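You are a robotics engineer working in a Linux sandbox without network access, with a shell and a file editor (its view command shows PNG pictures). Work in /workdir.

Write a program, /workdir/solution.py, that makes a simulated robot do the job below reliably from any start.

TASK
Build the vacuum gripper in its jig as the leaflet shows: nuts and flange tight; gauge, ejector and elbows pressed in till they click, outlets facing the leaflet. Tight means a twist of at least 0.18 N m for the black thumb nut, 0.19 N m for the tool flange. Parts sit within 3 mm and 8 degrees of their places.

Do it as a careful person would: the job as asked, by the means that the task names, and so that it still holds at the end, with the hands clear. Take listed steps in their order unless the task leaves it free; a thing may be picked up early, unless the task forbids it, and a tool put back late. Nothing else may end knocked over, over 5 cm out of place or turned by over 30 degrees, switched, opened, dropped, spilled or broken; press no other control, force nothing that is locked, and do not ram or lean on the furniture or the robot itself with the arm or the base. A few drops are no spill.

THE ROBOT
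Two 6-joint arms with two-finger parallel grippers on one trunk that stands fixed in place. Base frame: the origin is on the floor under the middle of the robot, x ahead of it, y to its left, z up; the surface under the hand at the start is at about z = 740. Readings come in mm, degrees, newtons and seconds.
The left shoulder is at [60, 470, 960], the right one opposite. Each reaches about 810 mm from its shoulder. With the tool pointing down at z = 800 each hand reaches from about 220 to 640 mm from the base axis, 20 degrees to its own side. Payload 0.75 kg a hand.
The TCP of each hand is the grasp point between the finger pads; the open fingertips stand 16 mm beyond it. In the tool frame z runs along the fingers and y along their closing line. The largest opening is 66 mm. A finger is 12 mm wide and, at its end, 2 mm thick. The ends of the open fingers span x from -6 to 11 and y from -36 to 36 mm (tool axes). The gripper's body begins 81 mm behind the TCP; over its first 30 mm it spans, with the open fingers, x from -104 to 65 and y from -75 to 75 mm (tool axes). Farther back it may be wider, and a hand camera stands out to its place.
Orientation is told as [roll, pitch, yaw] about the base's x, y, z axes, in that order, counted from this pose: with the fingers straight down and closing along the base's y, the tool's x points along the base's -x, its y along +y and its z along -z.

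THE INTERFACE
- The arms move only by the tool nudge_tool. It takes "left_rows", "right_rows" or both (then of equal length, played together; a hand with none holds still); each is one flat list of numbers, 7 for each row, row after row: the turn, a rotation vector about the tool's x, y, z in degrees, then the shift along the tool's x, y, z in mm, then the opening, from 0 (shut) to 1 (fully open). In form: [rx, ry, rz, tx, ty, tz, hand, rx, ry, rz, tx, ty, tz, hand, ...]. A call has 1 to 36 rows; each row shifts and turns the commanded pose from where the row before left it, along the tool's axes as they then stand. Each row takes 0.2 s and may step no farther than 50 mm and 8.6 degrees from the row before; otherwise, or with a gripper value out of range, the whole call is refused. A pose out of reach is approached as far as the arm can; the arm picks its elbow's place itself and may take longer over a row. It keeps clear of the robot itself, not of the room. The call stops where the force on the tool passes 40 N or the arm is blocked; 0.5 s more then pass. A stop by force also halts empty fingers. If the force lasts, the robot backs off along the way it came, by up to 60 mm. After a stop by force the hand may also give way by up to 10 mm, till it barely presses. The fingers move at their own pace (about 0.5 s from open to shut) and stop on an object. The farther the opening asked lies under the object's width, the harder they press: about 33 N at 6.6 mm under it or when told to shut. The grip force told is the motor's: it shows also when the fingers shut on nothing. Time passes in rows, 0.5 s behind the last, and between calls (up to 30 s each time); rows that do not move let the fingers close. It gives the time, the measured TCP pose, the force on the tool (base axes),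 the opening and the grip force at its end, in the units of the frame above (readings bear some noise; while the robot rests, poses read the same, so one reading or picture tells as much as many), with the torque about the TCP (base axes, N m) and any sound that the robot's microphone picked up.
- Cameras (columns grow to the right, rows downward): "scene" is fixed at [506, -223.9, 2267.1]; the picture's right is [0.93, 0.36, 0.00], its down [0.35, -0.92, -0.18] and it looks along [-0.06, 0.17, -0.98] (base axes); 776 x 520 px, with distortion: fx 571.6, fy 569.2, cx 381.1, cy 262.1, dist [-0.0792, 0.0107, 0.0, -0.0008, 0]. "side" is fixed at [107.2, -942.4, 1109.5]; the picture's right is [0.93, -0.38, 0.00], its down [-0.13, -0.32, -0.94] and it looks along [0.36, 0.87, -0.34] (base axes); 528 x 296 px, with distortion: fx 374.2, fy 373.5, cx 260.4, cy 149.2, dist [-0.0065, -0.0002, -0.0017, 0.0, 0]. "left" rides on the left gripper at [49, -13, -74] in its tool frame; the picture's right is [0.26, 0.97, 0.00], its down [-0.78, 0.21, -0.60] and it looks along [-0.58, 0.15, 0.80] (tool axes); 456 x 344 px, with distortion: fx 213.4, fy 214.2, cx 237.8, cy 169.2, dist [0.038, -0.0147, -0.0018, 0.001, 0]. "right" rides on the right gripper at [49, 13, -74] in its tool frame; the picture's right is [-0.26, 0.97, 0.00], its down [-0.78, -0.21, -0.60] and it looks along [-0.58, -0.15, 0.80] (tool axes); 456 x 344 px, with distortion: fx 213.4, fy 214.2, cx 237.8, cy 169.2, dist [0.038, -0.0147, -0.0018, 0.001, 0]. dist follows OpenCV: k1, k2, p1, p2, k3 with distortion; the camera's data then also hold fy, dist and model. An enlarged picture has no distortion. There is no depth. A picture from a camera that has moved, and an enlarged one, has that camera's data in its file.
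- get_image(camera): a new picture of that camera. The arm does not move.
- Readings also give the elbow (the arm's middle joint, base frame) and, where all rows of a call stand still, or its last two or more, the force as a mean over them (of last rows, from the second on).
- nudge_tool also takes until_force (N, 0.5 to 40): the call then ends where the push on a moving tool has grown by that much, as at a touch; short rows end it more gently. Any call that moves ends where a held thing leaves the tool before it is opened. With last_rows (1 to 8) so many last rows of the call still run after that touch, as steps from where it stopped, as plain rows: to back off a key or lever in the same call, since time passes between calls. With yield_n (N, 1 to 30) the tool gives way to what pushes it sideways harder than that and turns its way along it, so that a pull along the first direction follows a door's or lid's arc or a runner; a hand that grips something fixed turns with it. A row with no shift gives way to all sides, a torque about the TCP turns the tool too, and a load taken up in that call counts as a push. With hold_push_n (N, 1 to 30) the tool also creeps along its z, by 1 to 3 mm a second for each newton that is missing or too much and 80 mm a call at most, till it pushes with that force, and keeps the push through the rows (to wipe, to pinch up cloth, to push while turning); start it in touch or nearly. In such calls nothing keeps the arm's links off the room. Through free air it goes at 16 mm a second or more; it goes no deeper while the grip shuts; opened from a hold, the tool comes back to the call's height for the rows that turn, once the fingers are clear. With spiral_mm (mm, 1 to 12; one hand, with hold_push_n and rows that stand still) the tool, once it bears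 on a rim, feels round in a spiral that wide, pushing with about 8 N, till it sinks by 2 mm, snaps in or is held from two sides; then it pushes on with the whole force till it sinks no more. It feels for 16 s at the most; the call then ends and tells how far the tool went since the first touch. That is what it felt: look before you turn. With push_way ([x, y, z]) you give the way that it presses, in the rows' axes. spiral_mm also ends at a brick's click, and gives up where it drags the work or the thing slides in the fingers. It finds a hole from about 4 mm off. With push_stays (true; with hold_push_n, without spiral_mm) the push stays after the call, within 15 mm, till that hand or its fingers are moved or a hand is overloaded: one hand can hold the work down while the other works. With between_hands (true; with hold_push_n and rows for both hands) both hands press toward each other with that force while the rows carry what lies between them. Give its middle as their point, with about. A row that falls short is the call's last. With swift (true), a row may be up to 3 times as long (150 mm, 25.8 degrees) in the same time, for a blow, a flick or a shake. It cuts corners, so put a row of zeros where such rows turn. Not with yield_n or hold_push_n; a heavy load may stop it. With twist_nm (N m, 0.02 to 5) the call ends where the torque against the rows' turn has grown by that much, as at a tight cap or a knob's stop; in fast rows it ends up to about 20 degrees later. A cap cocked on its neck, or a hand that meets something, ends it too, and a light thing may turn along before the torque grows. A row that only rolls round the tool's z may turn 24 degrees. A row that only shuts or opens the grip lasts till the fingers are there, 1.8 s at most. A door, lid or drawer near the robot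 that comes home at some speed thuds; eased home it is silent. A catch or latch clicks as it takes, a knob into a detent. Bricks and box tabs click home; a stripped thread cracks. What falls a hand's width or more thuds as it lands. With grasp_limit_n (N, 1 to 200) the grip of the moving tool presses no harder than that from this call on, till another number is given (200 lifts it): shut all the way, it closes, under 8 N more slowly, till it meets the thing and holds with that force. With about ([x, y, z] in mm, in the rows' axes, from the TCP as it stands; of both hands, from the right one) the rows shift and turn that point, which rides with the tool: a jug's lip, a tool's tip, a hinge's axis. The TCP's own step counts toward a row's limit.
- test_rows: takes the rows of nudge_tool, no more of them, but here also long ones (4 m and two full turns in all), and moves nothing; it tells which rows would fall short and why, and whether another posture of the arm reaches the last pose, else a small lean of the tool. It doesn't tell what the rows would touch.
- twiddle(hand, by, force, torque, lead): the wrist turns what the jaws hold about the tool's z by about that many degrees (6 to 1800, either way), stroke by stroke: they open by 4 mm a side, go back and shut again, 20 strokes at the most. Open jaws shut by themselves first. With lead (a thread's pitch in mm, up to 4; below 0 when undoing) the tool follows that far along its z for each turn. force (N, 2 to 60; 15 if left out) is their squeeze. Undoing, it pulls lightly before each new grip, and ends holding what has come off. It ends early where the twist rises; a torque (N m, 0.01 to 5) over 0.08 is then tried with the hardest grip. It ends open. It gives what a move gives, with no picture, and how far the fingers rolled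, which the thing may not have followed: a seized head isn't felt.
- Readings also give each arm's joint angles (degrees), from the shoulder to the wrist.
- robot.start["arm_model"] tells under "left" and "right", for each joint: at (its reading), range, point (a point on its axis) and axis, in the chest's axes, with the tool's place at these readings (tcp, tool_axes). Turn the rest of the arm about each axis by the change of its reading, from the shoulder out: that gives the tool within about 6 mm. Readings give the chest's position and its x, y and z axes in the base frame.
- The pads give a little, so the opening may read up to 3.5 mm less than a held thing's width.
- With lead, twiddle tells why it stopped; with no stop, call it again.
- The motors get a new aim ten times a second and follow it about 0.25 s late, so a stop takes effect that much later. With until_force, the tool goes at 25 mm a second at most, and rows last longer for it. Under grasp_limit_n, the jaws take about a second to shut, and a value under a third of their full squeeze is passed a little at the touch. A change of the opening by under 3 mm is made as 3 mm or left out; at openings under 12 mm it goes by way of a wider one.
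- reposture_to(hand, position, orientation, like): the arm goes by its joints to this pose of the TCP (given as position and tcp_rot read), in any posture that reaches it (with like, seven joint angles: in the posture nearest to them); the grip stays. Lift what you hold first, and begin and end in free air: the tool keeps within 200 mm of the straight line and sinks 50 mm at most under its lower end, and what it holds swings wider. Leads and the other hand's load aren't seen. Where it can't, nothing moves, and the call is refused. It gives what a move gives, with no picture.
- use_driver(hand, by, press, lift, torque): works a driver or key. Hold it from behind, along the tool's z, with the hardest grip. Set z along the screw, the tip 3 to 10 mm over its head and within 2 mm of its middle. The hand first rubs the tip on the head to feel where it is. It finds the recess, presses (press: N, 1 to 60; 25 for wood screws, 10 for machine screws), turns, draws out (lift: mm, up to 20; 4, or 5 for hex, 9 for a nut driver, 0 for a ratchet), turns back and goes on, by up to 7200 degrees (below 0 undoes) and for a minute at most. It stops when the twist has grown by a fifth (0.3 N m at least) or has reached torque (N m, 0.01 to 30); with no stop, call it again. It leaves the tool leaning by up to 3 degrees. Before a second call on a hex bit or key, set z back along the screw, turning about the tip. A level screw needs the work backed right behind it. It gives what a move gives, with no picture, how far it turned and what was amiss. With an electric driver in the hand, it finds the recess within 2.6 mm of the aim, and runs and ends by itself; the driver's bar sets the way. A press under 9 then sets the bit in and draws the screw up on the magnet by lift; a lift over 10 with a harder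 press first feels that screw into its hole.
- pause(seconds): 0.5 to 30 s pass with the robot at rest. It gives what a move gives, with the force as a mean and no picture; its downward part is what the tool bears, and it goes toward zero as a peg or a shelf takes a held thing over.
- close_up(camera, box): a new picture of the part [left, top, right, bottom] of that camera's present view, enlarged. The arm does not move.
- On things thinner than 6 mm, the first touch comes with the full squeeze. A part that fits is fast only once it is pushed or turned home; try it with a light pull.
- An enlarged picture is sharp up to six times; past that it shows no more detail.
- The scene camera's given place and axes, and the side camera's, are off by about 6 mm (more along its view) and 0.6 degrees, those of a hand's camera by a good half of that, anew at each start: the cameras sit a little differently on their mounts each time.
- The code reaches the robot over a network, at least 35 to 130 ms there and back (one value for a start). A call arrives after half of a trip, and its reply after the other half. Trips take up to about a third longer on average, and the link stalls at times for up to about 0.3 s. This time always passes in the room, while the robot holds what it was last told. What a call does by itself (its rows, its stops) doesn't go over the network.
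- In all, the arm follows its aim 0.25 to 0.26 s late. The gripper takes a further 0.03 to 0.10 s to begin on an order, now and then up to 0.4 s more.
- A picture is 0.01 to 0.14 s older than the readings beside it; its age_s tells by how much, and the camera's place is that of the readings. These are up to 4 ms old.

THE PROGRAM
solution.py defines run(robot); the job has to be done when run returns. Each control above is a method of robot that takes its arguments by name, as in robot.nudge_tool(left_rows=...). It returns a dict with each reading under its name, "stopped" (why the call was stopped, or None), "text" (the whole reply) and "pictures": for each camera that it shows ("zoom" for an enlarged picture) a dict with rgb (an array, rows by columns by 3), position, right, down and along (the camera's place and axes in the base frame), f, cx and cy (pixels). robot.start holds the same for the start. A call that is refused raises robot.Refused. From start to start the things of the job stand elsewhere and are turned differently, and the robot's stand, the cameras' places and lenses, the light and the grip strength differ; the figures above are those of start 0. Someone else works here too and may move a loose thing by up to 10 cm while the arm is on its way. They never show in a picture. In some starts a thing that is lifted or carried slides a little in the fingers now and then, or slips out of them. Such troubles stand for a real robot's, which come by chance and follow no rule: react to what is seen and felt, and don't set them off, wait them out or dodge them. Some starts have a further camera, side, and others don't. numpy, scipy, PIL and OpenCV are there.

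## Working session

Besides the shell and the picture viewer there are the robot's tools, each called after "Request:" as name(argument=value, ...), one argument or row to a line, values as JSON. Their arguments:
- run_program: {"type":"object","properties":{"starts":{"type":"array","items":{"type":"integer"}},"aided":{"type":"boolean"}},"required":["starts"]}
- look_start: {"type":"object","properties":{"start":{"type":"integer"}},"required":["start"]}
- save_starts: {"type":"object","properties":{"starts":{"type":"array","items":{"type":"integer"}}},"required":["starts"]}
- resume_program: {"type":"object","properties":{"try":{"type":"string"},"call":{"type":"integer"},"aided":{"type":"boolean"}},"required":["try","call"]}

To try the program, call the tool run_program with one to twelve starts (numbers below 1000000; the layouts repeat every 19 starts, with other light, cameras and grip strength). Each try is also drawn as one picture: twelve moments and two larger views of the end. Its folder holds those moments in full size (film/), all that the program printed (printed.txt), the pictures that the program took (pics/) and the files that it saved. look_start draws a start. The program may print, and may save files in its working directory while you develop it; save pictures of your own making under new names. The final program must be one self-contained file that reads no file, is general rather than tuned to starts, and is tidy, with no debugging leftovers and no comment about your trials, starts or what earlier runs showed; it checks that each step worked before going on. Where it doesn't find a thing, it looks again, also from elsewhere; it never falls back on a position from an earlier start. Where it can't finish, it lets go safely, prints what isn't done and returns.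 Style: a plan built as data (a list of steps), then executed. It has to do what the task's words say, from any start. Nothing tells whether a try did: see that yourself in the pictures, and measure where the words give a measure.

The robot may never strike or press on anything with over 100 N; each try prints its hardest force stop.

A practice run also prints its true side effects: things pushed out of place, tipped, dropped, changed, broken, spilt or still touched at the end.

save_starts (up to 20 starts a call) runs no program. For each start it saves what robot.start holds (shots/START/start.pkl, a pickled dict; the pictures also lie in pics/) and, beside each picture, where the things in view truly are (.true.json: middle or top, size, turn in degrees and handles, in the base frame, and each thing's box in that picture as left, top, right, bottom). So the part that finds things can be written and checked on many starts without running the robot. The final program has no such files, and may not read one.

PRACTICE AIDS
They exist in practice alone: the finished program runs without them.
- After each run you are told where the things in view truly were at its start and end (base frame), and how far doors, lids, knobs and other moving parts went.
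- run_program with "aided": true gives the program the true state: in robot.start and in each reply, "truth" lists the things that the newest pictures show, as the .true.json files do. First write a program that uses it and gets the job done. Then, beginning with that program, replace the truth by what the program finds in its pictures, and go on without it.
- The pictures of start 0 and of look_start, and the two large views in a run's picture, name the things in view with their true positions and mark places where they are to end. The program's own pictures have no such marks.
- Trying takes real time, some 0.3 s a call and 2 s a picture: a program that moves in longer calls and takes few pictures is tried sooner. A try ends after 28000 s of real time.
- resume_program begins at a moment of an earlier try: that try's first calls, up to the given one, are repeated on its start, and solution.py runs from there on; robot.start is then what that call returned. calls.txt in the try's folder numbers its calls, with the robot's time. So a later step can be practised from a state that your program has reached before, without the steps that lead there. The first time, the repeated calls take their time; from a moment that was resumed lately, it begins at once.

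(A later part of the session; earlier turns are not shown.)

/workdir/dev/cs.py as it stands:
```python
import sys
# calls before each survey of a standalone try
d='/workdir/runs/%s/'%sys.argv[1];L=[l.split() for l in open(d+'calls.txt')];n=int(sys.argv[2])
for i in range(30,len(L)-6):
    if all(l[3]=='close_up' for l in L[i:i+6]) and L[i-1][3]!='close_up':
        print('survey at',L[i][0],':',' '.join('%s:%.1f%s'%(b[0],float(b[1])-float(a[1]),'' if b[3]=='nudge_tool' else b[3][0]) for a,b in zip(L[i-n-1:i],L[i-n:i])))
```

Request:
run_program(
  starts=[259,260,261,262,263,264,265,266,267,268,269,270],
)

```text
start 259: the program ran to its end; ended at 2942 s after 1921 calls; force stops 0; side effects: none; picture: runs/051_start259/film.png
truly, at the start (base frame, mm): suction plunger middle [302.0, 297.0, 788.0], turned -177.0 degrees; blue spring middle [341.0, 452.0, 756.0], turned -82.0 degrees; suction plunger middle [321.0, 584.0, 788.0], turned -172.0 degrees; blue spring middle [437.0, 291.0, 756.0], turned -156.0 degrees; suction plunger middle [650.0, 333.0, 788.0], turned -179.0 degrees; blue spring middle [594.0, 296.0, 756.0], turned -153.0 degrees; suction plunger middle [526.0, 461.0, 788.0], turned -129.0 degrees; blue spring middle [277.0, 427.0, 756.0], turned -7.0 degrees; vacuum bar middle [507.0, 87.0, 750.0], turned -88.0 degrees; black thumb nut middle [320.0, 41.0, 747.0], turned -100.0 degrees; black thumb nut middle [252.0, -409.0, 747.0], turned 156.0 degrees; black thumb nut middle [313.0, -141.0, 747.0], turned 121.0 degrees; black thumb nut middle [369.0, -445.0, 747.0], turned 178.0 degrees; tool flange middle [553.0, -217.0, 766.0], turned 85.0 degrees; vacuum gauge middle [259.0, -232.0, 763.0], turned -144.0 degrees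; vacuum ejector middle [330.0, -303.0, 750.0], turned 112.0 degrees
truly, at the end (base frame, mm): suction plunger middle [419.0, 5.0, 796.0], turned 89.0 degrees; blue spring middle [419.0, -86.0, 792.0], turned -53.0 degrees; suction plunger middle [419.0, -86.0, 796.0], turned -1.0 degrees; blue spring middle [421.0, 95.0, 792.0], turned 56.0 degrees; suction plunger middle [420.0, 185.0, 796.0], turned -91.0 degrees; blue spring middle [419.0, 5.0, 792.0], turned 70.0 degrees; suction plunger middle [420.0, 95.0, 796.0], turned 89.0 degrees; blue spring middle [420.0, 186.0, 792.0], turned -53.0 degrees; vacuum bar middle [420.0, 49.0, 818.0], turned -90.0 degrees; black thumb nut middle [420.0, 95.0, 835.0], turned -74.0 degrees; black thumb nut middle [420.0, 185.0, 835.0], turned 18.0 degrees; black thumb nut middle [419.0, -86.0, 835.0], turned 89.0 degrees; black thumb nut middle [419.0, 5.0, 835.0], turned 113.0 degrees; tool flange middle [420.0, 49.0, 842.0], turned -174.0 degrees; vacuum gauge middle [420.0, 140.0, 839.0], turned -9.0 degrees; vacuum ejector middle [431.0, -41.0, 836.0], turned -90.0 degrees
The vacuum gripper is built.

start 260: the program ran to its end; ended at 4051 s after 2741 calls; force stops 0; side effects: none; picture: runs/051_start260/film.png
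truly, at the start (base frame, mm): suction plunger middle [399.0, 33.0, 788.0], turned 58.0 degrees; blue spring middle [338.0, 51.0, 756.0], turned 0.0 degrees; suction plunger middle [417.0, 193.0, 788.0], turned 180.0 degrees; blue spring middle [488.0, 353.0, 756.0], turned -52.0 degrees; suction plunger middle [621.0, 374.0, 788.0], turned 89.0 degrees; blue spring middle [683.0, 349.0, 756.0], turned -40.0 degrees; suction plunger middle [378.0, 452.0, 788.0], turned -97.0 degrees; blue spring middle [510.0, 428.0, 756.0], turned 150.0 degrees; vacuum bar middle [629.0, 96.0, 750.0], turned -92.0 degrees; black thumb nut middle [394.0, -71.0, 747.0], turned -33.0 degrees; black thumb nut middle [484.0, -539.0, 747.0], turned -13.0 degrees; black thumb nut middle [348.0, -184.0, 747.0], turned -110.0 degrees; black thumb nut middle [398.0, -302.0, 747.0], turned -30.0 degrees; tool flange middle [690.0, -401.0, 766.0], turned -137.0 degrees; vacuum gauge middle [420.0, -192.0, 763.0], turned -29.0 degrees; vacuum ejector middle [685.0, -337.0, 750.0], turned 126.0 degrees
truly, at the end (base frame, mm): suction plunger middle [520.0, -45.0, 796.0], turned 89.0 degrees; blue spring middle [521.0, -45.0, 792.0], turned -41.0 degrees; suction plunger middle [521.0, 45.0, 796.0], turned 89.0 degrees; blue spring middle [521.0, 45.0, 792.0], turned -34.0 degrees; suction plunger middle [520.0, 136.0, 796.0], turned -1.0 degrees; blue spring middle [520.0, 136.0, 792.0], turned 4.0 degrees; suction plunger middle [520.0, -136.0, 796.0], turned 89.0 degrees; blue spring middle [519.0, -136.0, 792.0], turned -130.0 degrees; vacuum bar middle [520.0, 1.0, 818.0], turned -90.0 degrees; black thumb nut middle [521.0, 45.0, 835.0], turned -38.0 degrees; black thumb nut middle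 [520.0, -45.0, 835.0], turned -76.0 degrees; black thumb nut middle [520.0, 136.0, 835.0], turned -84.0 degrees; black thumb nut middle [520.0, -136.0, 835.0], turned -107.0 degrees; tool flange middle [520.0, 1.0, 842.0], turned -23.0 degrees; vacuum gauge middle [520.0, 91.0, 839.0], turned 14.0 degrees; vacuum ejector middle [531.0, -90.0, 836.0], turned -90.0 degrees
The vacuum gripper is built.

start 261: the program ran to its end; ended at 2873 s after 1957 calls; force stops 0; side effects: none; picture: runs/051_start261/film.png
truly, at the start (base frame, mm): suction plunger middle [266.0, 172.0, 788.0], turned 117.0 degrees; blue spring middle [471.0, 325.0, 756.0], turned -155.0 degrees; suction plunger middle [334.0, 437.0, 788.0], turned -166.0 degrees; blue spring middle [562.0, 360.0, 756.0], turned -15.0 degrees; suction plunger middle [508.0, 424.0, 788.0], turned 72.0 degrees; blue spring middle [346.0, 134.0, 756.0], turned -27.0 degrees; suction plunger middle [404.0, 491.0, 788.0], turned 160.0 degrees; blue spring middle [650.0, 279.0, 756.0], turned 84.0 degrees; vacuum bar middle [540.0, 25.0, 750.0], turned -76.0 degrees; black thumb nut middle [605.0, -244.0, 747.0], turned 166.0 degrees; black thumb nut middle [315.0, 59.0, 747.0], turned -105.0 degrees; black thumb nut middle [245.0, -67.0, 747.0], turned 103.0 degrees; black thumb nut middle [304.0, -268.0, 747.0], turned -179.0 degrees; tool flange middle [314.0, -327.0, 766.0], turned 170.0 degrees; vacuum gauge middle [589.0, -370.0, 763.0], turned 34.0 degrees; vacuum ejector middle [306.0, -436.0, 750.0], turned 144.0 degrees
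truly, at the end (base frame, mm): suction plunger middle [420.0, -86.0, 796.0], turned -1.0 degrees; blue spring middle [420.0, 95.0, 792.0], turned -65.0 degrees; suction plunger middle [420.0, 186.0, 796.0], turned 89.0 degrees; blue spring middle [420.0, 4.0, 792.0], turned -131.0 degrees; suction plunger middle [421.0, 95.0, 796.0], turned -1.0 degrees; blue spring middle [420.0, -86.0, 792.0], turned 20.0 degrees; suction plunger middle [420.0, 5.0, 796.0], turned -1.0 degrees; blue spring middle [421.0, 185.0, 792.0], turned 112.0 degrees; vacuum bar middle [420.0, 50.0, 818.0], turned -90.0 degrees; black thumb nut middle [420.0, 186.0, 835.0], turned 15.0 degrees; black thumb nut middle [420.0, 5.0, 835.0], turned -122.0 degrees; black thumb nut middle [421.0, 95.0, 835.0], turned -96.0 degrees; black thumb nut middle [420.0, -86.0, 835.0], turned 131.0 degrees; tool flange middle [420.0, 50.0, 842.0], turned 99.0 degrees; vacuum gauge middle [421.0, 140.0, 839.0], turned -27.0 degrees; vacuum ejector middle [431.0, -41.0, 836.0], turned -91.0 degrees
The vacuum gripper is built.

start 262: the program ran to its end; ended at 3368 s after 2108 calls; force stops 0; side effects: none; picture: runs/051_start262/film.png
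truly, at the start (base frame, mm): suction plunger middle [325.0, 408.0, 788.0], turned -158.0 degrees; blue spring middle [639.0, 340.0, 756.0], turned 172.0 degrees; suction plunger middle [450.0, 628.0, 788.0], turned 84.0 degrees; blue spring middle [566.0, 283.0, 756.0], turned -89.0 degrees; suction plunger middle [315.0, 94.0, 788.0], turned 54.0 degrees; blue spring middle [551.0, 501.0, 756.0], turned -117.0 degrees; suction plunger middle [583.0, 411.0, 788.0], turned 61.0 degrees; blue spring middle [567.0, 333.0, 756.0], turned 33.0 degrees; vacuum bar middle [628.0, 96.0, 750.0], turned -86.0 degrees; black thumb nut middle [650.0, -171.0, 747.0], turned 39.0 degrees; black thumb nut middle [321.0, -402.0, 747.0], turned -144.0 degrees; black thumb nut middle [365.0, -32.0, 747.0], turned 136.0 degrees; black thumb nut middle [360.0, -272.0, 747.0], turned 159.0 degrees; tool flange middle [659.0, -283.0, 766.0], turned 15.0 degrees; vacuum gauge middle [351.0, -99.0, 763.0], turned -138.0 degrees; vacuum ejector middle [308.0, -182.0, 750.0], turned -95.0 degrees
truly, at the end (base frame, mm): suction plunger middle [470.0, 236.0, 796.0], turned 89.0 degrees; blue spring middle [469.0, -36.0, 792.0], turned 141.0 degrees; suction plunger middle [470.0, 145.0, 796.0], turned 89.0 degrees; blue spring middle [470.0, 235.0, 792.0], turned -42.0 degrees; suction plunger middle [470.0, 55.0, 796.0], turned -1.0 degrees; blue spring middle [469.0, 146.0, 792.0], turned -106.0 degrees; suction plunger middle [470.0, -36.0, 796.0], turned -1.0 degrees; blue spring middle [469.0, 55.0, 792.0], turned -119.0 degrees; vacuum bar middle [470.0, 100.0, 818.0], turned -90.0 degrees; black thumb nut middle [470.0, 236.0, 835.0], turned 51.0 degrees; black thumb nut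 middle [470.0, -36.0, 835.0], turned 116.0 degrees; black thumb nut middle [470.0, 55.0, 835.0], turned 125.0 degrees; black thumb nut middle [470.0, 145.0, 835.0], turned 109.0 degrees; tool flange middle [470.0, 100.0, 842.0], turned 80.0 degrees; vacuum gauge middle [470.0, 190.0, 839.0], turned -33.0 degrees; vacuum ejector middle [480.0, 9.0, 836.0], turned -89.0 degrees
The vacuum gripper is built.

start 263: the program ran to its end; ended at 3188 s after 2159 calls; force stops 0; side effects: none; picture: runs/051_start263/film.png
truly, at the start (base frame, mm): suction plunger middle [324.0, 386.0, 788.0], turned -108.0 degrees; blue spring middle [436.0, 321.0, 756.0], turned -126.0 degrees; suction plunger middle [477.0, 481.0, 788.0], turned -168.0 degrees; blue spring middle [260.0, 60.0, 756.0], turned 116.0 degrees; suction plunger middle [265.0, 219.0, 788.0], turned 98.0 degrees; blue spring middle [345.0, 202.0, 756.0], turned -75.0 degrees; suction plunger middle [612.0, 458.0, 788.0], turned -35.0 degrees; blue spring middle [511.0, 216.0, 756.0], turned -5.0 degrees; vacuum bar middle [571.0, 209.0, 750.0], turned 86.0 degrees; black thumb nut middle [532.0, -115.0, 747.0], turned -47.0 degrees; black thumb nut middle [310.0, 119.0, 747.0], turned 123.0 degrees; black thumb nut middle [282.0, -253.0, 747.0], turned 86.0 degrees; black thumb nut middle [314.0, -125.0, 747.0], turned 145.0 degrees; tool flange middle [509.0, -471.0, 766.0], turned 155.0 degrees; vacuum gauge middle [311.0, -387.0, 763.0], turned 155.0 degrees; vacuum ejector middle [243.0, -93.0, 750.0], turned 164.0 degrees
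truly, at the end (base frame, mm): suction plunger middle [421.0, 186.0, 796.0], turned -1.0 degrees; blue spring middle [420.0, 5.0, 792.0], turned -98.0 degrees; suction plunger middle [420.0, 95.0, 796.0], turned -1.0 degrees; blue spring middle [421.0, 96.0, 792.0], turned -67.0 degrees; suction plunger middle [421.0, -86.0, 796.0], turned 179.0 degrees; blue spring middle [421.0, 186.0, 792.0], turned 132.0 degrees; suction plunger middle [420.0, 5.0, 796.0], turned -1.0 degrees; blue spring middle [420.0, -86.0, 792.0], turned 8.0 degrees; vacuum bar middle [420.0, 50.0, 818.0], turned -90.0 degrees; black thumb nut middle [421.0, 186.0, 835.0], turned -8.0 degrees; black thumb nut middle [420.0, 5.0, 835.0], turned 13.0 degrees; black thumb nut middle [421.0, -86.0, 835.0], turned 175.0 degrees; black thumb nut middle [420.0, 95.0, 835.0], turned 59.0 degrees; tool flange middle [420.0, 50.0, 842.0], turned -60.0 degrees; vacuum gauge middle [421.0, 141.0, 839.0], turned 78.0 degrees; vacuum ejector middle [431.0, -41.0, 836.0], turned -91.0 degrees
place the plunger at -135 mm: the move was stopped: stopped in row 1 (left hand): the held thing left the tool; the commanded pose is now the measured one
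The vacuum gripper is built.

start 264: the program ran to its end; ended at 2934 s after 1822 calls; force stops 1, the hardest at 46 N; side effects: none; picture: runs/051_start264/film.png
truly, at the start (base frame, mm): suction plunger middle [333.0, 209.0, 788.0], turned 68.0 degrees; blue spring middle [229.0, -13.0, 756.0], turned 6.0 degrees; suction plunger middle [462.0, 465.0, 788.0], turned 51.0 degrees; blue spring middle [490.0, 169.0, 756.0], turned -18.0 degrees; suction plunger middle [268.0, 394.0, 788.0], turned -172.0 degrees; blue spring middle [318.0, 275.0, 756.0], turned 114.0 degrees; suction plunger middle [242.0, 163.0, 788.0], turned -119.0 degrees; blue spring middle [493.0, 262.0, 756.0], turned 117.0 degrees; vacuum bar middle [523.0, -82.0, 750.0], turned -83.0 degrees; black thumb nut middle [442.0, -6.0, 747.0], turned -38.0 degrees; black thumb nut middle [227.0, -237.0, 747.0], turned -9.0 degrees; black thumb nut middle [292.0, -151.0, 747.0], turned -43.0 degrees; black thumb nut middle [540.0, -366.0, 747.0], turned -173.0 degrees; tool flange middle [253.0, -315.0, 766.0], turned 0.0 degrees; vacuum gauge middle [214.0, -150.0, 763.0], turned -6.0 degrees; vacuum ejector middle [238.0, -502.0, 750.0], turned 58.0 degrees
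truly, at the end (base frame, mm): suction plunger middle [370.0, -186.0, 796.0], turned 179.0 degrees; blue spring middle [370.0, -95.0, 792.0], turned -40.0 degrees; suction plunger middle [370.0, -95.0, 796.0], turned 89.0 degrees; blue spring middle [369.0, -186.0, 792.0], turned 67.0 degrees; suction plunger middle [369.0, 86.0, 796.0], turned 179.0 degrees; blue spring middle [369.0, 85.0, 792.0], turned 100.0 degrees; suction plunger middle [370.0, -5.0, 796.0], turned -91.0 degrees; blue spring middle [369.0, -5.0, 792.0], turned -91.0 degrees; vacuum bar middle [370.0, -50.0, 818.0], turned -90.0 degrees; black thumb nut middle [369.0, 86.0, 835.0], turned -84.0 degrees; black thumb nut middle [370.0, -186.0, 835.0], turned -149.0 degrees; black thumb nut middle [370.0, -5.0, 835.0], turned 46.0 degrees; black thumb nut middle [370.0, -95.0, 835.0], turned -119.0 degrees; tool flange middle [370.0, -50.0, 842.0], turned -101.0 degrees; vacuum gauge middle [370.0, 41.0, 839.0], turned -95.0 degrees; vacuum ejector middle [382.0, -140.0, 836.0], turned -90.0 degrees
place the spring at -135 mm: the spring is not held as planned
The vacuum gripper is built.

start 265: the program ran to its end; ended at 3115 s after 2041 calls; force stops 0; side effects: none; picture: runs/051_start265/film.png
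truly, at the start (base frame, mm): suction plunger middle [290.0, 47.0, 788.0], turned -87.0 degrees; blue spring middle [600.0, -27.0, 756.0], turned -90.0 degrees; suction plunger middle [335.0, 178.0, 788.0], turned 148.0 degrees; blue spring middle [244.0, 144.0, 756.0], turned 158.0 degrees; suction plunger middle [590.0, 416.0, 788.0], turned -134.0 degrees; blue spring middle [476.0, 95.0, 756.0], turned 99.0 degrees; suction plunger middle [447.0, 346.0, 788.0], turned -32.0 degrees; blue spring middle [467.0, 162.0, 756.0], turned 14.0 degrees; vacuum bar middle [546.0, -1.0, 750.0], turned -88.0 degrees; black thumb nut middle [247.0, -494.0, 747.0], turned 158.0 degrees; black thumb nut middle [629.0, -499.0, 747.0], turned 64.0 degrees; black thumb nut middle [302.0, -427.0, 747.0], turned -168.0 degrees; black thumb nut middle [250.0, -331.0, 747.0], turned -149.0 degrees; tool flange middle [294.0, -42.0, 766.0], turned 163.0 degrees; vacuum gauge middle [544.0, -462.0, 763.0], turned -1.0 degrees; vacuum ejector middle [325.0, -230.0, 750.0], turned -115.0 degrees
truly, at the end (base frame, mm): suction plunger middle [420.0, -95.0, 796.0], turned -91.0 degrees; blue spring middle [421.0, -186.0, 792.0], turned -49.0 degrees; suction plunger middle [421.0, -186.0, 796.0], turned 179.0 degrees; blue spring middle [421.0, -95.0, 792.0], turned 114.0 degrees; suction plunger middle [420.0, -5.0, 796.0], turned 179.0 degrees; blue spring middle [420.0, 85.0, 792.0], turned -51.0 degrees; suction plunger middle [419.0, 86.0, 796.0], turned -1.0 degrees; blue spring middle [420.0, -5.0, 792.0], turned 116.0 degrees; vacuum bar middle [420.0, -50.0, 818.0], turned -90.0 degrees; black thumb nut middle [419.0, 86.0, 835.0], turned 91.0 degrees; black thumb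 nut middle [420.0, -95.0, 835.0], turned 34.0 degrees; black thumb nut middle [420.0, -5.0, 835.0], turned 100.0 degrees; black thumb nut middle [421.0, -186.0, 835.0], turned 47.0 degrees; tool flange middle [420.0, -50.0, 842.0], turned -19.0 degrees; vacuum gauge middle [420.0, 40.0, 839.0], turned -48.0 degrees; vacuum ejector middle [432.0, -141.0, 836.0], turned -90.0 degrees
place the elbow at +177 mm: the elbow is not where it was
The vacuum gripper is built.

start 266: the program ran to its end; ended at 2866 s after 1966 calls; force stops 0; side effects: none; picture: runs/051_start266/film.png
truly, at the start (base frame, mm): suction plunger middle [691.0, 283.0, 788.0], turned -151.0 degrees; blue spring middle [530.0, 293.0, 756.0], turned -170.0 degrees; suction plunger middle [437.0, 322.0, 788.0], turned 93.0 degrees; blue spring middle [430.0, 544.0, 756.0], turned 105.0 degrees; suction plunger middle [317.0, 191.0, 788.0], turned 164.0 degrees; blue spring middle [313.0, 358.0, 756.0], turned 104.0 degrees; suction plunger middle [258.0, 477.0, 788.0], turned -143.0 degrees; blue spring middle [539.0, 496.0, 756.0], turned -169.0 degrees; vacuum bar middle [542.0, 51.0, 750.0], turned -87.0 degrees; black thumb nut middle [603.0, -385.0, 747.0], turned -18.0 degrees; black thumb nut middle [546.0, -385.0, 747.0], turned -170.0 degrees; black thumb nut middle [238.0, -98.0, 747.0], turned -14.0 degrees; black thumb nut middle [329.0, -146.0, 747.0], turned 163.0 degrees; tool flange middle [323.0, 95.0, 766.0], turned 61.0 degrees; vacuum gauge middle [261.0, -397.0, 763.0], turned 18.0 degrees; vacuum ejector middle [485.0, -184.0, 750.0], turned -41.0 degrees
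truly, at the end (base frame, mm): suction plunger middle [421.0, 186.0, 796.0], turned -91.0 degrees; blue spring middle [419.0, 5.0, 792.0], turned -38.0 degrees; suction plunger middle [420.0, 95.0, 796.0], turned -1.0 degrees; blue spring middle [420.0, 95.0, 792.0], turned 75.0 degrees; suction plunger middle [420.0, 5.0, 796.0], turned -91.0 degrees; blue spring middle [421.0, 186.0, 792.0], turned 166.0 degrees; suction plunger middle [419.0, -86.0, 796.0], turned -1.0 degrees; blue spring middle [420.0, -86.0, 792.0], turned -95.0 degrees; vacuum bar middle [421.0, 50.0, 818.0], turned -90.0 degrees; black thumb nut middle [420.0, 5.0, 835.0], turned -50.0 degrees; black thumb nut middle [420.0, -86.0, 835.0], turned -158.0 degrees; black thumb nut middle [420.0, 95.0, 835.0], turned 132.0 degrees; black thumb nut middle [421.0, 186.0, 835.0], turned -123.0 degrees; tool flange middle [421.0, 50.0, 842.0], turned 63.0 degrees; vacuum gauge middle [421.0, 140.0, 839.0], turned -102.0 degrees; vacuum ejector middle [431.0, -41.0, 836.0], turned -90.0 degrees
The vacuum gripper is built.

start 267: the program ran to its end; ended at 3075 s after 2041 calls; force stops 0; side effects: none; picture: runs/051_start267/film.png
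truly, at the start (base frame, mm): suction plunger middle [309.0, -67.0, 788.0], turned 126.0 degrees; blue spring middle [290.0, 303.0, 756.0], turned -87.0 degrees; suction plunger middle [317.0, 450.0, 788.0], turned -147.0 degrees; blue spring middle [596.0, -137.0, 756.0], turned 36.0 degrees; suction plunger middle [558.0, 338.0, 788.0], turned -78.0 degrees; blue spring middle [291.0, 371.0, 756.0], turned -128.0 degrees; suction plunger middle [339.0, 108.0, 788.0], turned 83.0 degrees; blue spring middle [471.0, 44.0, 756.0], turned -178.0 degrees; vacuum bar middle [526.0, 7.0, 750.0], turned -89.0 degrees; black thumb nut middle [284.0, -260.0, 747.0], turned -87.0 degrees; black thumb nut middle [541.0, -236.0, 747.0], turned -98.0 degrees; black thumb nut middle [489.0, -565.0, 747.0], turned 73.0 degrees; black thumb nut middle [252.0, -350.0, 747.0], turned -85.0 degrees; tool flange middle [248.0, -158.0, 766.0], turned 74.0 degrees; vacuum gauge middle [338.0, -587.0, 763.0], turned 130.0 degrees; vacuum ejector middle [334.0, -326.0, 750.0], turned -54.0 degrees
truly, at the end (base frame, mm): suction plunger middle [420.0, -96.0, 796.0], turned -91.0 degrees; blue spring middle [420.0, -5.0, 792.0], turned 53.0 degrees; suction plunger middle [420.0, -186.0, 796.0], turned 88.0 degrees; blue spring middle [420.0, -96.0, 792.0], turned -69.0 degrees; suction plunger middle [421.0, 86.0, 796.0], turned -92.0 degrees; blue spring middle [421.0, 86.0, 792.0], turned 83.0 degrees; suction plunger middle [420.0, -5.0, 796.0], turned 178.0 degrees; blue spring middle [420.0, -186.0, 792.0], turned 66.0 degrees; vacuum bar middle [421.0, -51.0, 818.0], turned -90.0 degrees; black thumb nut middle [420.0, -96.0, 835.0], turned -174.0 degrees; black thumb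 nut middle [420.0, -186.0, 835.0], turned 171.0 degrees; black thumb nut middle [420.0, -5.0, 835.0], turned -19.0 degrees; black thumb nut middle [421.0, 86.0, 835.0], turned 51.0 degrees; tool flange middle [421.0, -51.0, 842.0], turned 68.0 degrees; vacuum gauge middle [421.0, 40.0, 839.0], turned 115.0 degrees; vacuum ejector middle [431.0, -141.0, 836.0], turned -90.0 degrees
place the plunger at -135 mm: out of reach
The vacuum gripper is built.

start 268: the program ran to its end; ended at 2782 s after 1875 calls; force stops 0; side effects: none; picture: runs/051_start268/film.png
truly, at the start (base frame, mm): suction plunger middle [560.0, 532.0, 788.0], turned -99.0 degrees; blue spring middle [491.0, 307.0, 756.0], turned 20.0 degrees; suction plunger middle [302.0, 551.0, 788.0], turned -38.0 degrees; blue spring middle [286.0, 425.0, 756.0], turned -148.0 degrees; suction plunger middle [327.0, 70.0, 788.0], turned -127.0 degrees; blue spring middle [584.0, 376.0, 756.0], turned -155.0 degrees; suction plunger middle [345.0, 373.0, 788.0], turned -105.0 degrees; blue spring middle [254.0, 299.0, 756.0], turned -156.0 degrees; vacuum bar middle [566.0, 63.0, 750.0], turned -81.0 degrees; black thumb nut middle [311.0, -43.0, 747.0], turned -96.0 degrees; black thumb nut middle [241.0, -65.0, 747.0], turned -154.0 degrees; black thumb nut middle [266.0, -245.0, 747.0], turned 120.0 degrees; black thumb nut middle [330.0, -303.0, 747.0], turned 150.0 degrees; tool flange middle [313.0, -128.0, 766.0], turned -48.0 degrees; vacuum gauge middle [615.0, -246.0, 763.0], turned 92.0 degrees; vacuum ejector middle [575.0, -405.0, 750.0], turned 77.0 degrees
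truly, at the end (base frame, mm): suction plunger middle [420.0, 5.0, 796.0], turned -92.0 degrees; blue spring middle [421.0, 95.0, 792.0], turned 51.0 degrees; suction plunger middle [421.0, 186.0, 796.0], turned 178.0 degrees; blue spring middle [420.0, -86.0, 792.0], turned -26.0 degrees; suction plunger middle [421.0, 95.0, 796.0], turned -92.0 degrees; blue spring middle [422.0, 186.0, 792.0], turned -125.0 degrees; suction plunger middle [419.0, -86.0, 796.0], turned -2.0 degrees; blue spring middle [419.0, 5.0, 792.0], turned 6.0 degrees; vacuum bar middle [420.0, 50.0, 818.0], turned -91.0 degrees; black thumb nut middle [420.0, 5.0, 835.0], turned -164.0 degrees; black thumb nut middle [421.0, 95.0, 835.0], turned -13.0 degrees; black thumb nut middle [421.0, 186.0, 835.0], turned 67.0 degrees; black thumb nut middle [419.0, -86.0, 835.0], turned 133.0 degrees; tool flange middle [420.0, 50.0, 842.0], turned 51.0 degrees; vacuum gauge middle [421.0, 141.0, 839.0], turned 167.0 degrees; vacuum ejector middle [431.0, -41.0, 836.0], turned -91.0 degrees
The vacuum gripper is built.

start 269: the program ran to its end; ended at 2778 s after 1732 calls; force stops 0; side effects: none; picture: runs/051_start269/film.png
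truly, at the start (base frame, mm): suction plunger middle [562.0, 332.0, 788.0], turned 174.0 degrees; blue spring middle [383.0, 433.0, 756.0], turned 44.0 degrees; suction plunger middle [285.0, 565.0, 788.0], turned 13.0 degrees; blue spring middle [417.0, 577.0, 756.0], turned -33.0 degrees; suction plunger middle [528.0, 496.0, 788.0], turned 158.0 degrees; blue spring middle [335.0, 292.0, 756.0], turned 54.0 degrees; suction plunger middle [296.0, 458.0, 788.0], turned 65.0 degrees; blue spring middle [320.0, 381.0, 756.0], turned 45.0 degrees; vacuum bar middle [574.0, 96.0, 750.0], turned -82.0 degrees; black thumb nut middle [534.0, -424.0, 747.0], turned -126.0 degrees; black thumb nut middle [312.0, 185.0, 747.0], turned 84.0 degrees; black thumb nut middle [245.0, -321.0, 747.0], turned 151.0 degrees; black thumb nut middle [425.0, -439.0, 747.0], turned 61.0 degrees; tool flange middle [279.0, -162.0, 766.0], turned 110.0 degrees; vacuum gauge middle [289.0, -234.0, 763.0], turned 91.0 degrees; vacuum ejector middle [283.0, -40.0, 750.0], turned 107.0 degrees
truly, at the end (base frame, mm): suction plunger middle [420.0, 145.0, 796.0], turned 178.0 degrees; blue spring middle [420.0, -36.0, 792.0], turned 20.0 degrees; suction plunger middle [420.0, 236.0, 796.0], turned -2.0 degrees; blue spring middle [420.0, 55.0, 792.0], turned -139.0 degrees; suction plunger middle [419.0, 55.0, 796.0], turned -92.0 degrees; blue spring middle [420.0, 145.0, 792.0], turned -109.0 degrees; suction plunger middle [419.0, -36.0, 796.0], turned 178.0 degrees; blue spring middle [420.0, 235.0, 792.0], turned -99.0 degrees; vacuum bar middle [420.0, 100.0, 818.0], turned -90.0 degrees; black thumb nut middle [420.0, 145.0, 835.0], turned 176.0 degrees; black thumb nut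 middle [419.0, 55.0, 835.0], turned 39.0 degrees; black thumb nut middle [420.0, 236.0, 835.0], turned -49.0 degrees; black thumb nut middle [419.0, -36.0, 835.0], turned 59.0 degrees; tool flange middle [420.0, 100.0, 842.0], turned 78.0 degrees; vacuum gauge middle [420.0, 191.0, 839.0], turned 17.0 degrees; vacuum ejector middle [431.0, 10.0, 836.0], turned -90.0 degrees
The vacuum gripper is built.

start 270: the program ran to its end; ended at 2866 s after 1816 calls; force stops 0; side effects: none; picture: runs/051_start270/film.png
truly, at the start (base frame, mm): suction plunger middle [510.0, 539.0, 788.0], turned 4.0 degrees; blue spring middle [510.0, 299.0, 756.0], turned 168.0 degrees; suction plunger middle [628.0, 421.0, 788.0], turned -11.0 degrees; blue spring middle [336.0, 127.0, 756.0], turned -44.0 degrees; suction plunger middle [335.0, 466.0, 788.0], turned 131.0 degrees; blue spring middle [292.0, 243.0, 756.0], turned -86.0 degrees; suction plunger middle [426.0, 394.0, 788.0], turned 38.0 degrees; blue spring middle [646.0, 320.0, 756.0], turned 173.0 degrees; vacuum bar middle [558.0, 50.0, 750.0], turned -94.0 degrees; black thumb nut middle [255.0, -308.0, 747.0], turned -56.0 degrees; black thumb nut middle [291.0, 16.0, 747.0], turned -1.0 degrees; black thumb nut middle [281.0, -76.0, 747.0], turned 14.0 degrees; black thumb nut middle [260.0, -399.0, 747.0], turned 38.0 degrees; tool flange middle [446.0, -436.0, 766.0], turned -152.0 degrees; vacuum gauge middle [339.0, -69.0, 763.0], turned -180.0 degrees; vacuum ejector middle [317.0, -331.0, 750.0], turned 51.0 degrees
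truly, at the end (base frame, mm): suction plunger middle [420.0, 95.0, 796.0], turned -2.0 degrees; blue spring middle [419.0, -86.0, 792.0], turned -91.0 degrees; suction plunger middle [421.0, 186.0, 796.0], turned -92.0 degrees; blue spring middle [421.0, 96.0, 792.0], turned 68.0 degrees; suction plunger middle [420.0, -86.0, 796.0], turned -2.0 degrees; blue spring middle [420.0, 5.0, 792.0], turned 35.0 degrees; suction plunger middle [420.0, 5.0, 796.0], turned -91.0 degrees; blue spring middle [421.0, 186.0, 792.0], turned 52.0 degrees; vacuum bar middle [420.0, 50.0, 818.0], turned -90.0 degrees; black thumb nut middle [420.0, -86.0, 835.0], turned 46.0 degrees; black thumb nut middle [420.0, 5.0, 835.0], turned -108.0 degrees; black thumb nut middle [420.0, 95.0, 835.0], turned -34.0 degrees; black thumb nut middle [421.0, 186.0, 835.0], turned -13.0 degrees; tool flange middle [420.0, 50.0, 842.0], turned 169.0 degrees; vacuum gauge middle [421.0, 140.0, 839.0], turned 179.0 degrees; vacuum ejector middle [431.0, -41.0, 836.0], turned -90.0 degrees
The vacuum gripper is built.
```

```bash
cd /workdir; cmp solution.py runs/051_start264/solution.py && echo same; python3 - <<'E'
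import glob,cv2,numpy as np,re
num=lambda f:int(re.findall(r'pics/(\d+)_',f)[0])
ims=[]
for s in range(259,271):
    d='runs/051_start%d'%s
    for side in ('left','right'):
        f=sorted(glob.glob(d+'/pics/*_%s.png'%side),key=num)[-1]
        a=cv2.resize(cv2.imread(f),(456,344))[:200];cv2.putText(a,'%d %s'%(s,side),(4,18),0,.6,(0,0,255),2);ims.append(a)
cv2.imwrite('/tmp/a.png',np.vstack([np.hstack(ims[i:i+4]) for i in range(0,24,4)]))
rows=[]
for s in (263,264,265,267):
    d='runs/051_start%d'%s
    fs=sorted(glob.glob(d+'/pics/*.png'),key=num);n=[num(f) for f in fs]
    for i in range(30,len(fs)-8):
        if n[i+7]-n[i]==7 and n[i]-n[i-1]>1:
            j=i
            while n[j+1]-n[j]==1:j+=1
            row=[]
            for t,f in [('',f) for f in fs[i-3:i]]+[('after ',f) for f in fs[j+1:j+3]]:
                a=cv2.resize(cv2.imread(f),(304,230));cv2.putText(a,'%d %s%s'%(s,t,f.split('/')[-1]),(4,18),0,.5,(0,0,255),2);row.append(a)
            rows.append(np.hstack(row))
cv2.imwrite('/tmp/b.png',np.vstack(rows))
E
for s in 263 264 265 267; do python3 dev/cs.py 051_start$s 16; done; cat runs/051_start264/printed.txt; grep -v "s \(nudge_tool\|close_up\|get_image\)$" runs/051_start264/calls.txt | head
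```

```text
same
survey at 184 : 168:0.8 169:0.9 170:0.8 171:0.7 172:0.8 173:0.8 174:0.8 175:0.8 176:0.8 177:1.0 178:1.4 179:0.0c 180:1.4 181:1.2 182:1.4 183:6.6
survey at 500 : 484:1.0 485:0.1c 486:1.6 487:0.8 488:0.9 489:0.8 490:0.8 491:1.0 492:0.9 493:0.8 494:1.1 495:1.4 496:1.3 497:1.0 498:7.0 499:4.4
survey at 1722 : 1706:0.8 1707:0.7 1708:0.8 1709:0.8 1710:0.7 1711:0.8 1712:1.2 1713:0.8 1714:1.6 1715:6.9 1716:2.8 1717:3.5 1718:6.6 1719:0.1c 1720:7.0 1721:3.4
survey at 246 : 230:0.8 231:1.0 232:0.7 233:0.8 234:0.8 235:1.0 236:0.8 237:0.7 238:0.9 239:0.8 240:0.8 241:1.2 242:1.0 243:1.5 244:7.1 245:3.6
place the spring at -135 mm: the spring is not held as planned
The vacuum gripper is built.
```

View /tmp/a.png

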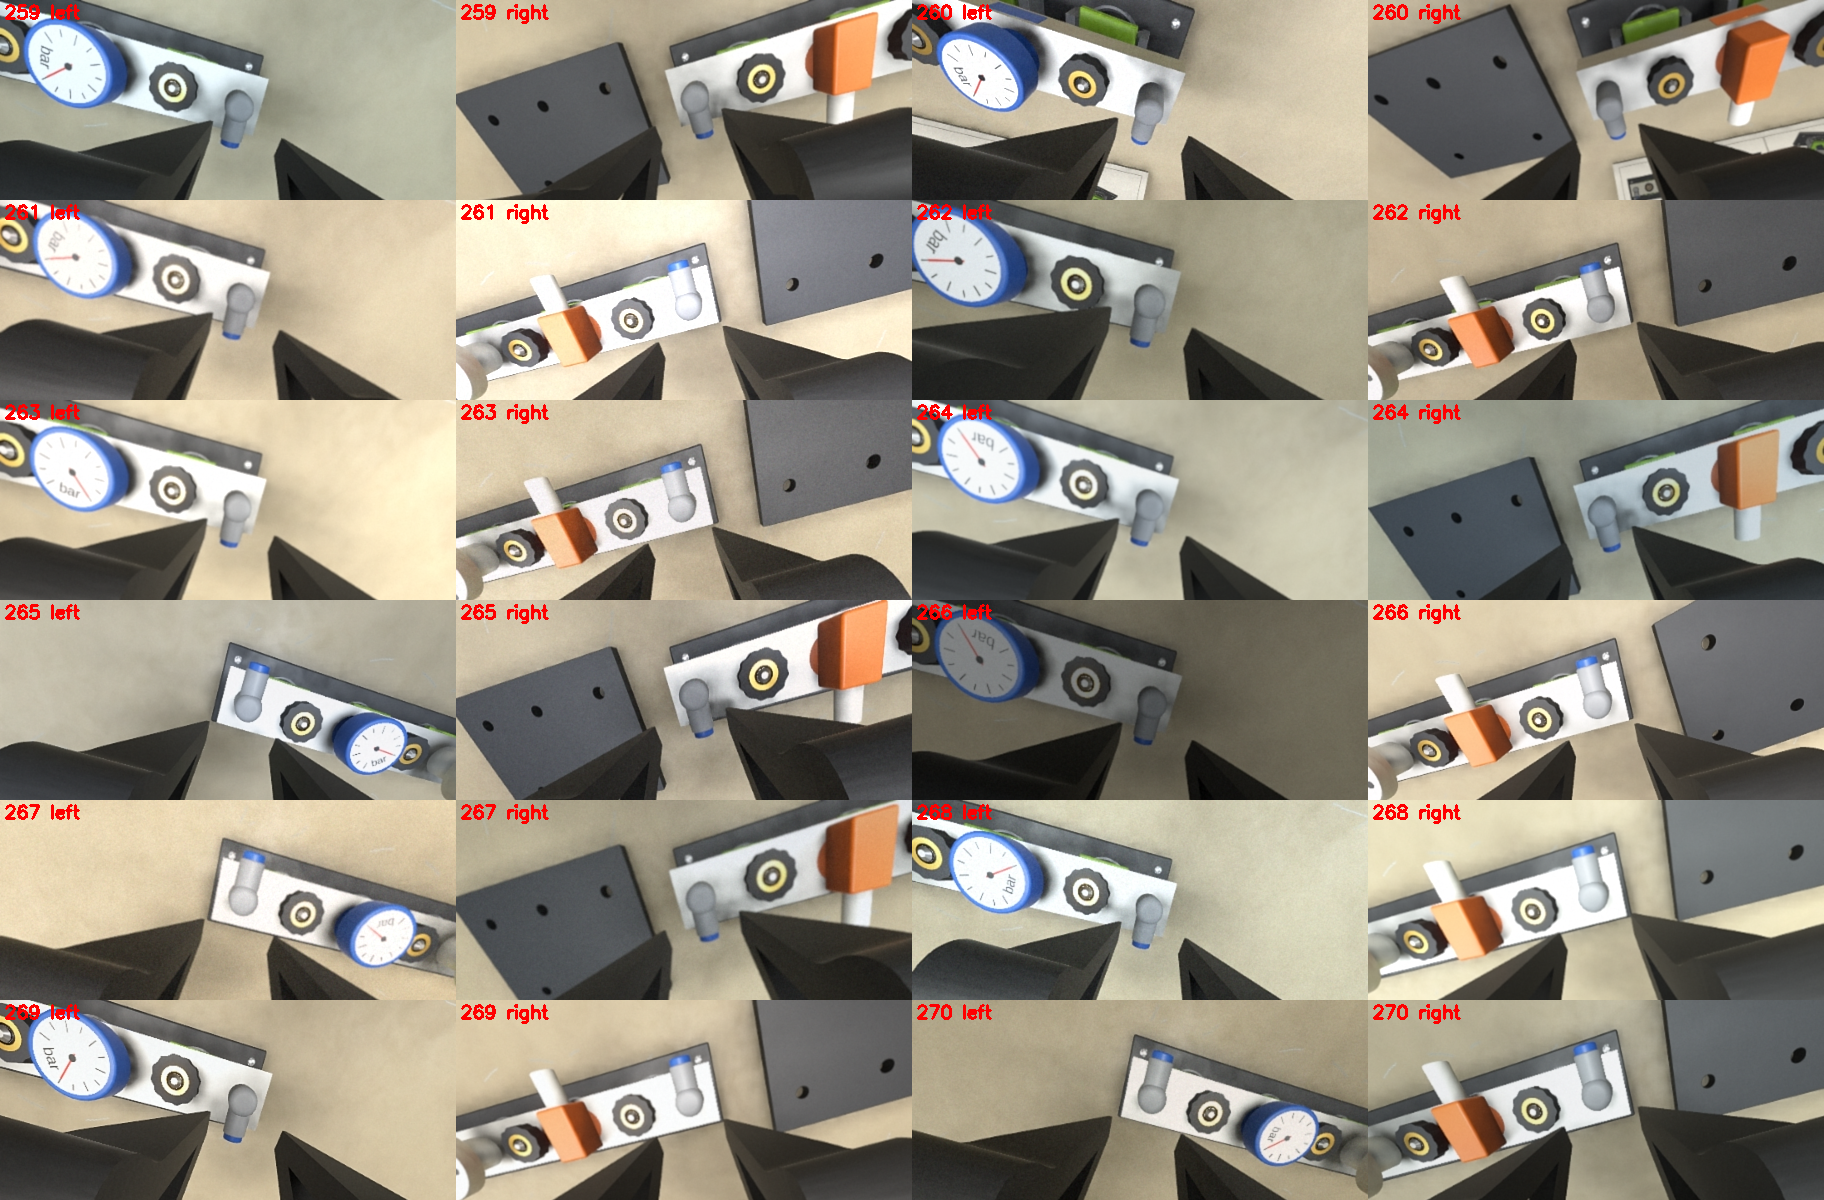

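View /tmp/b.png

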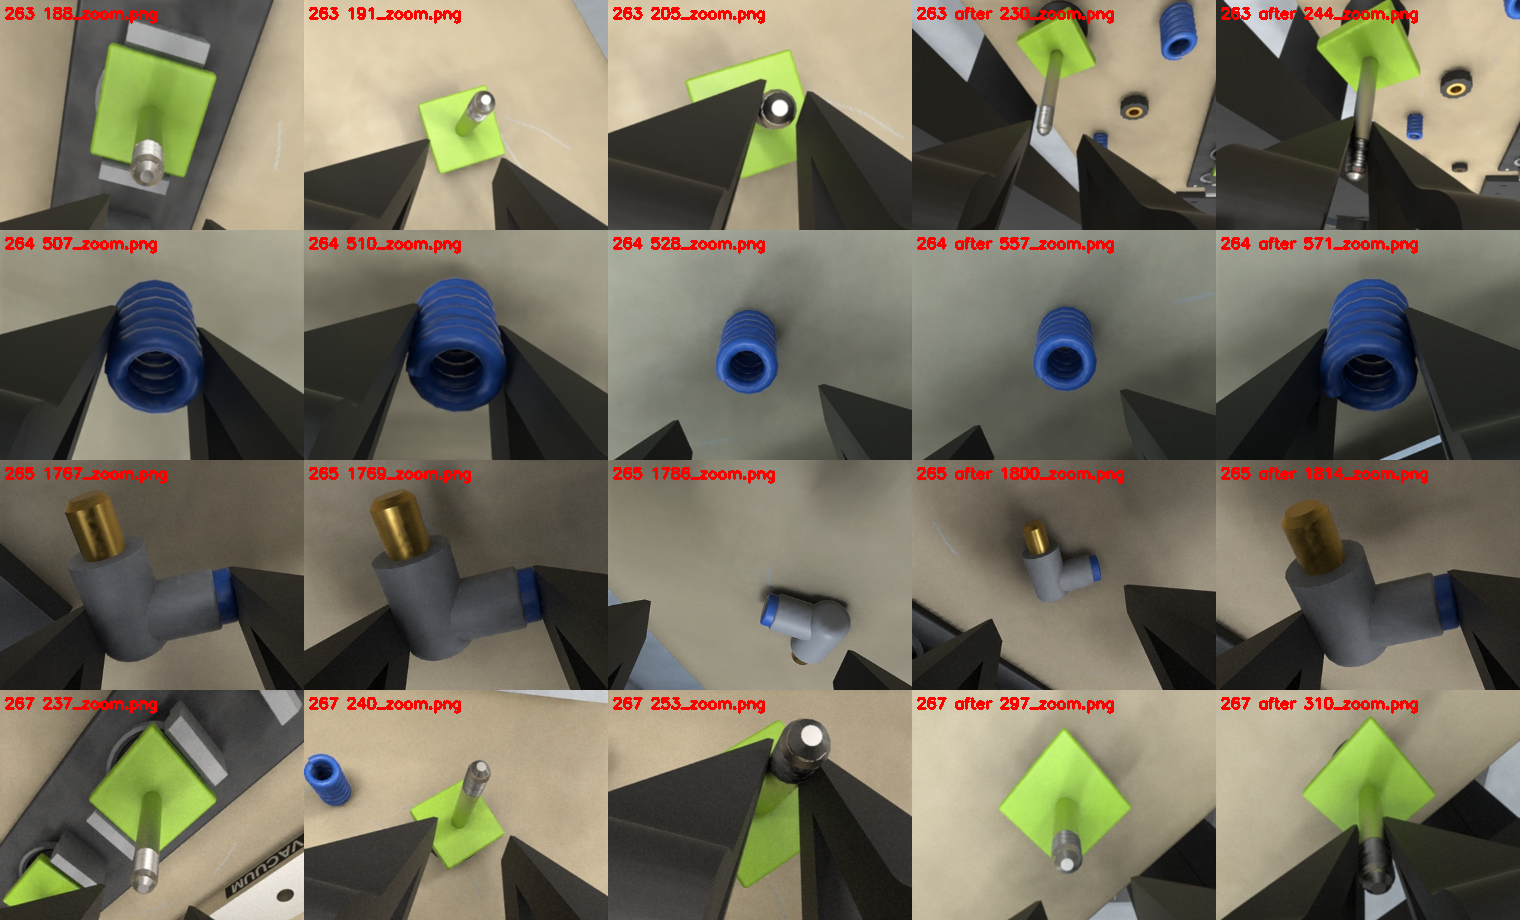

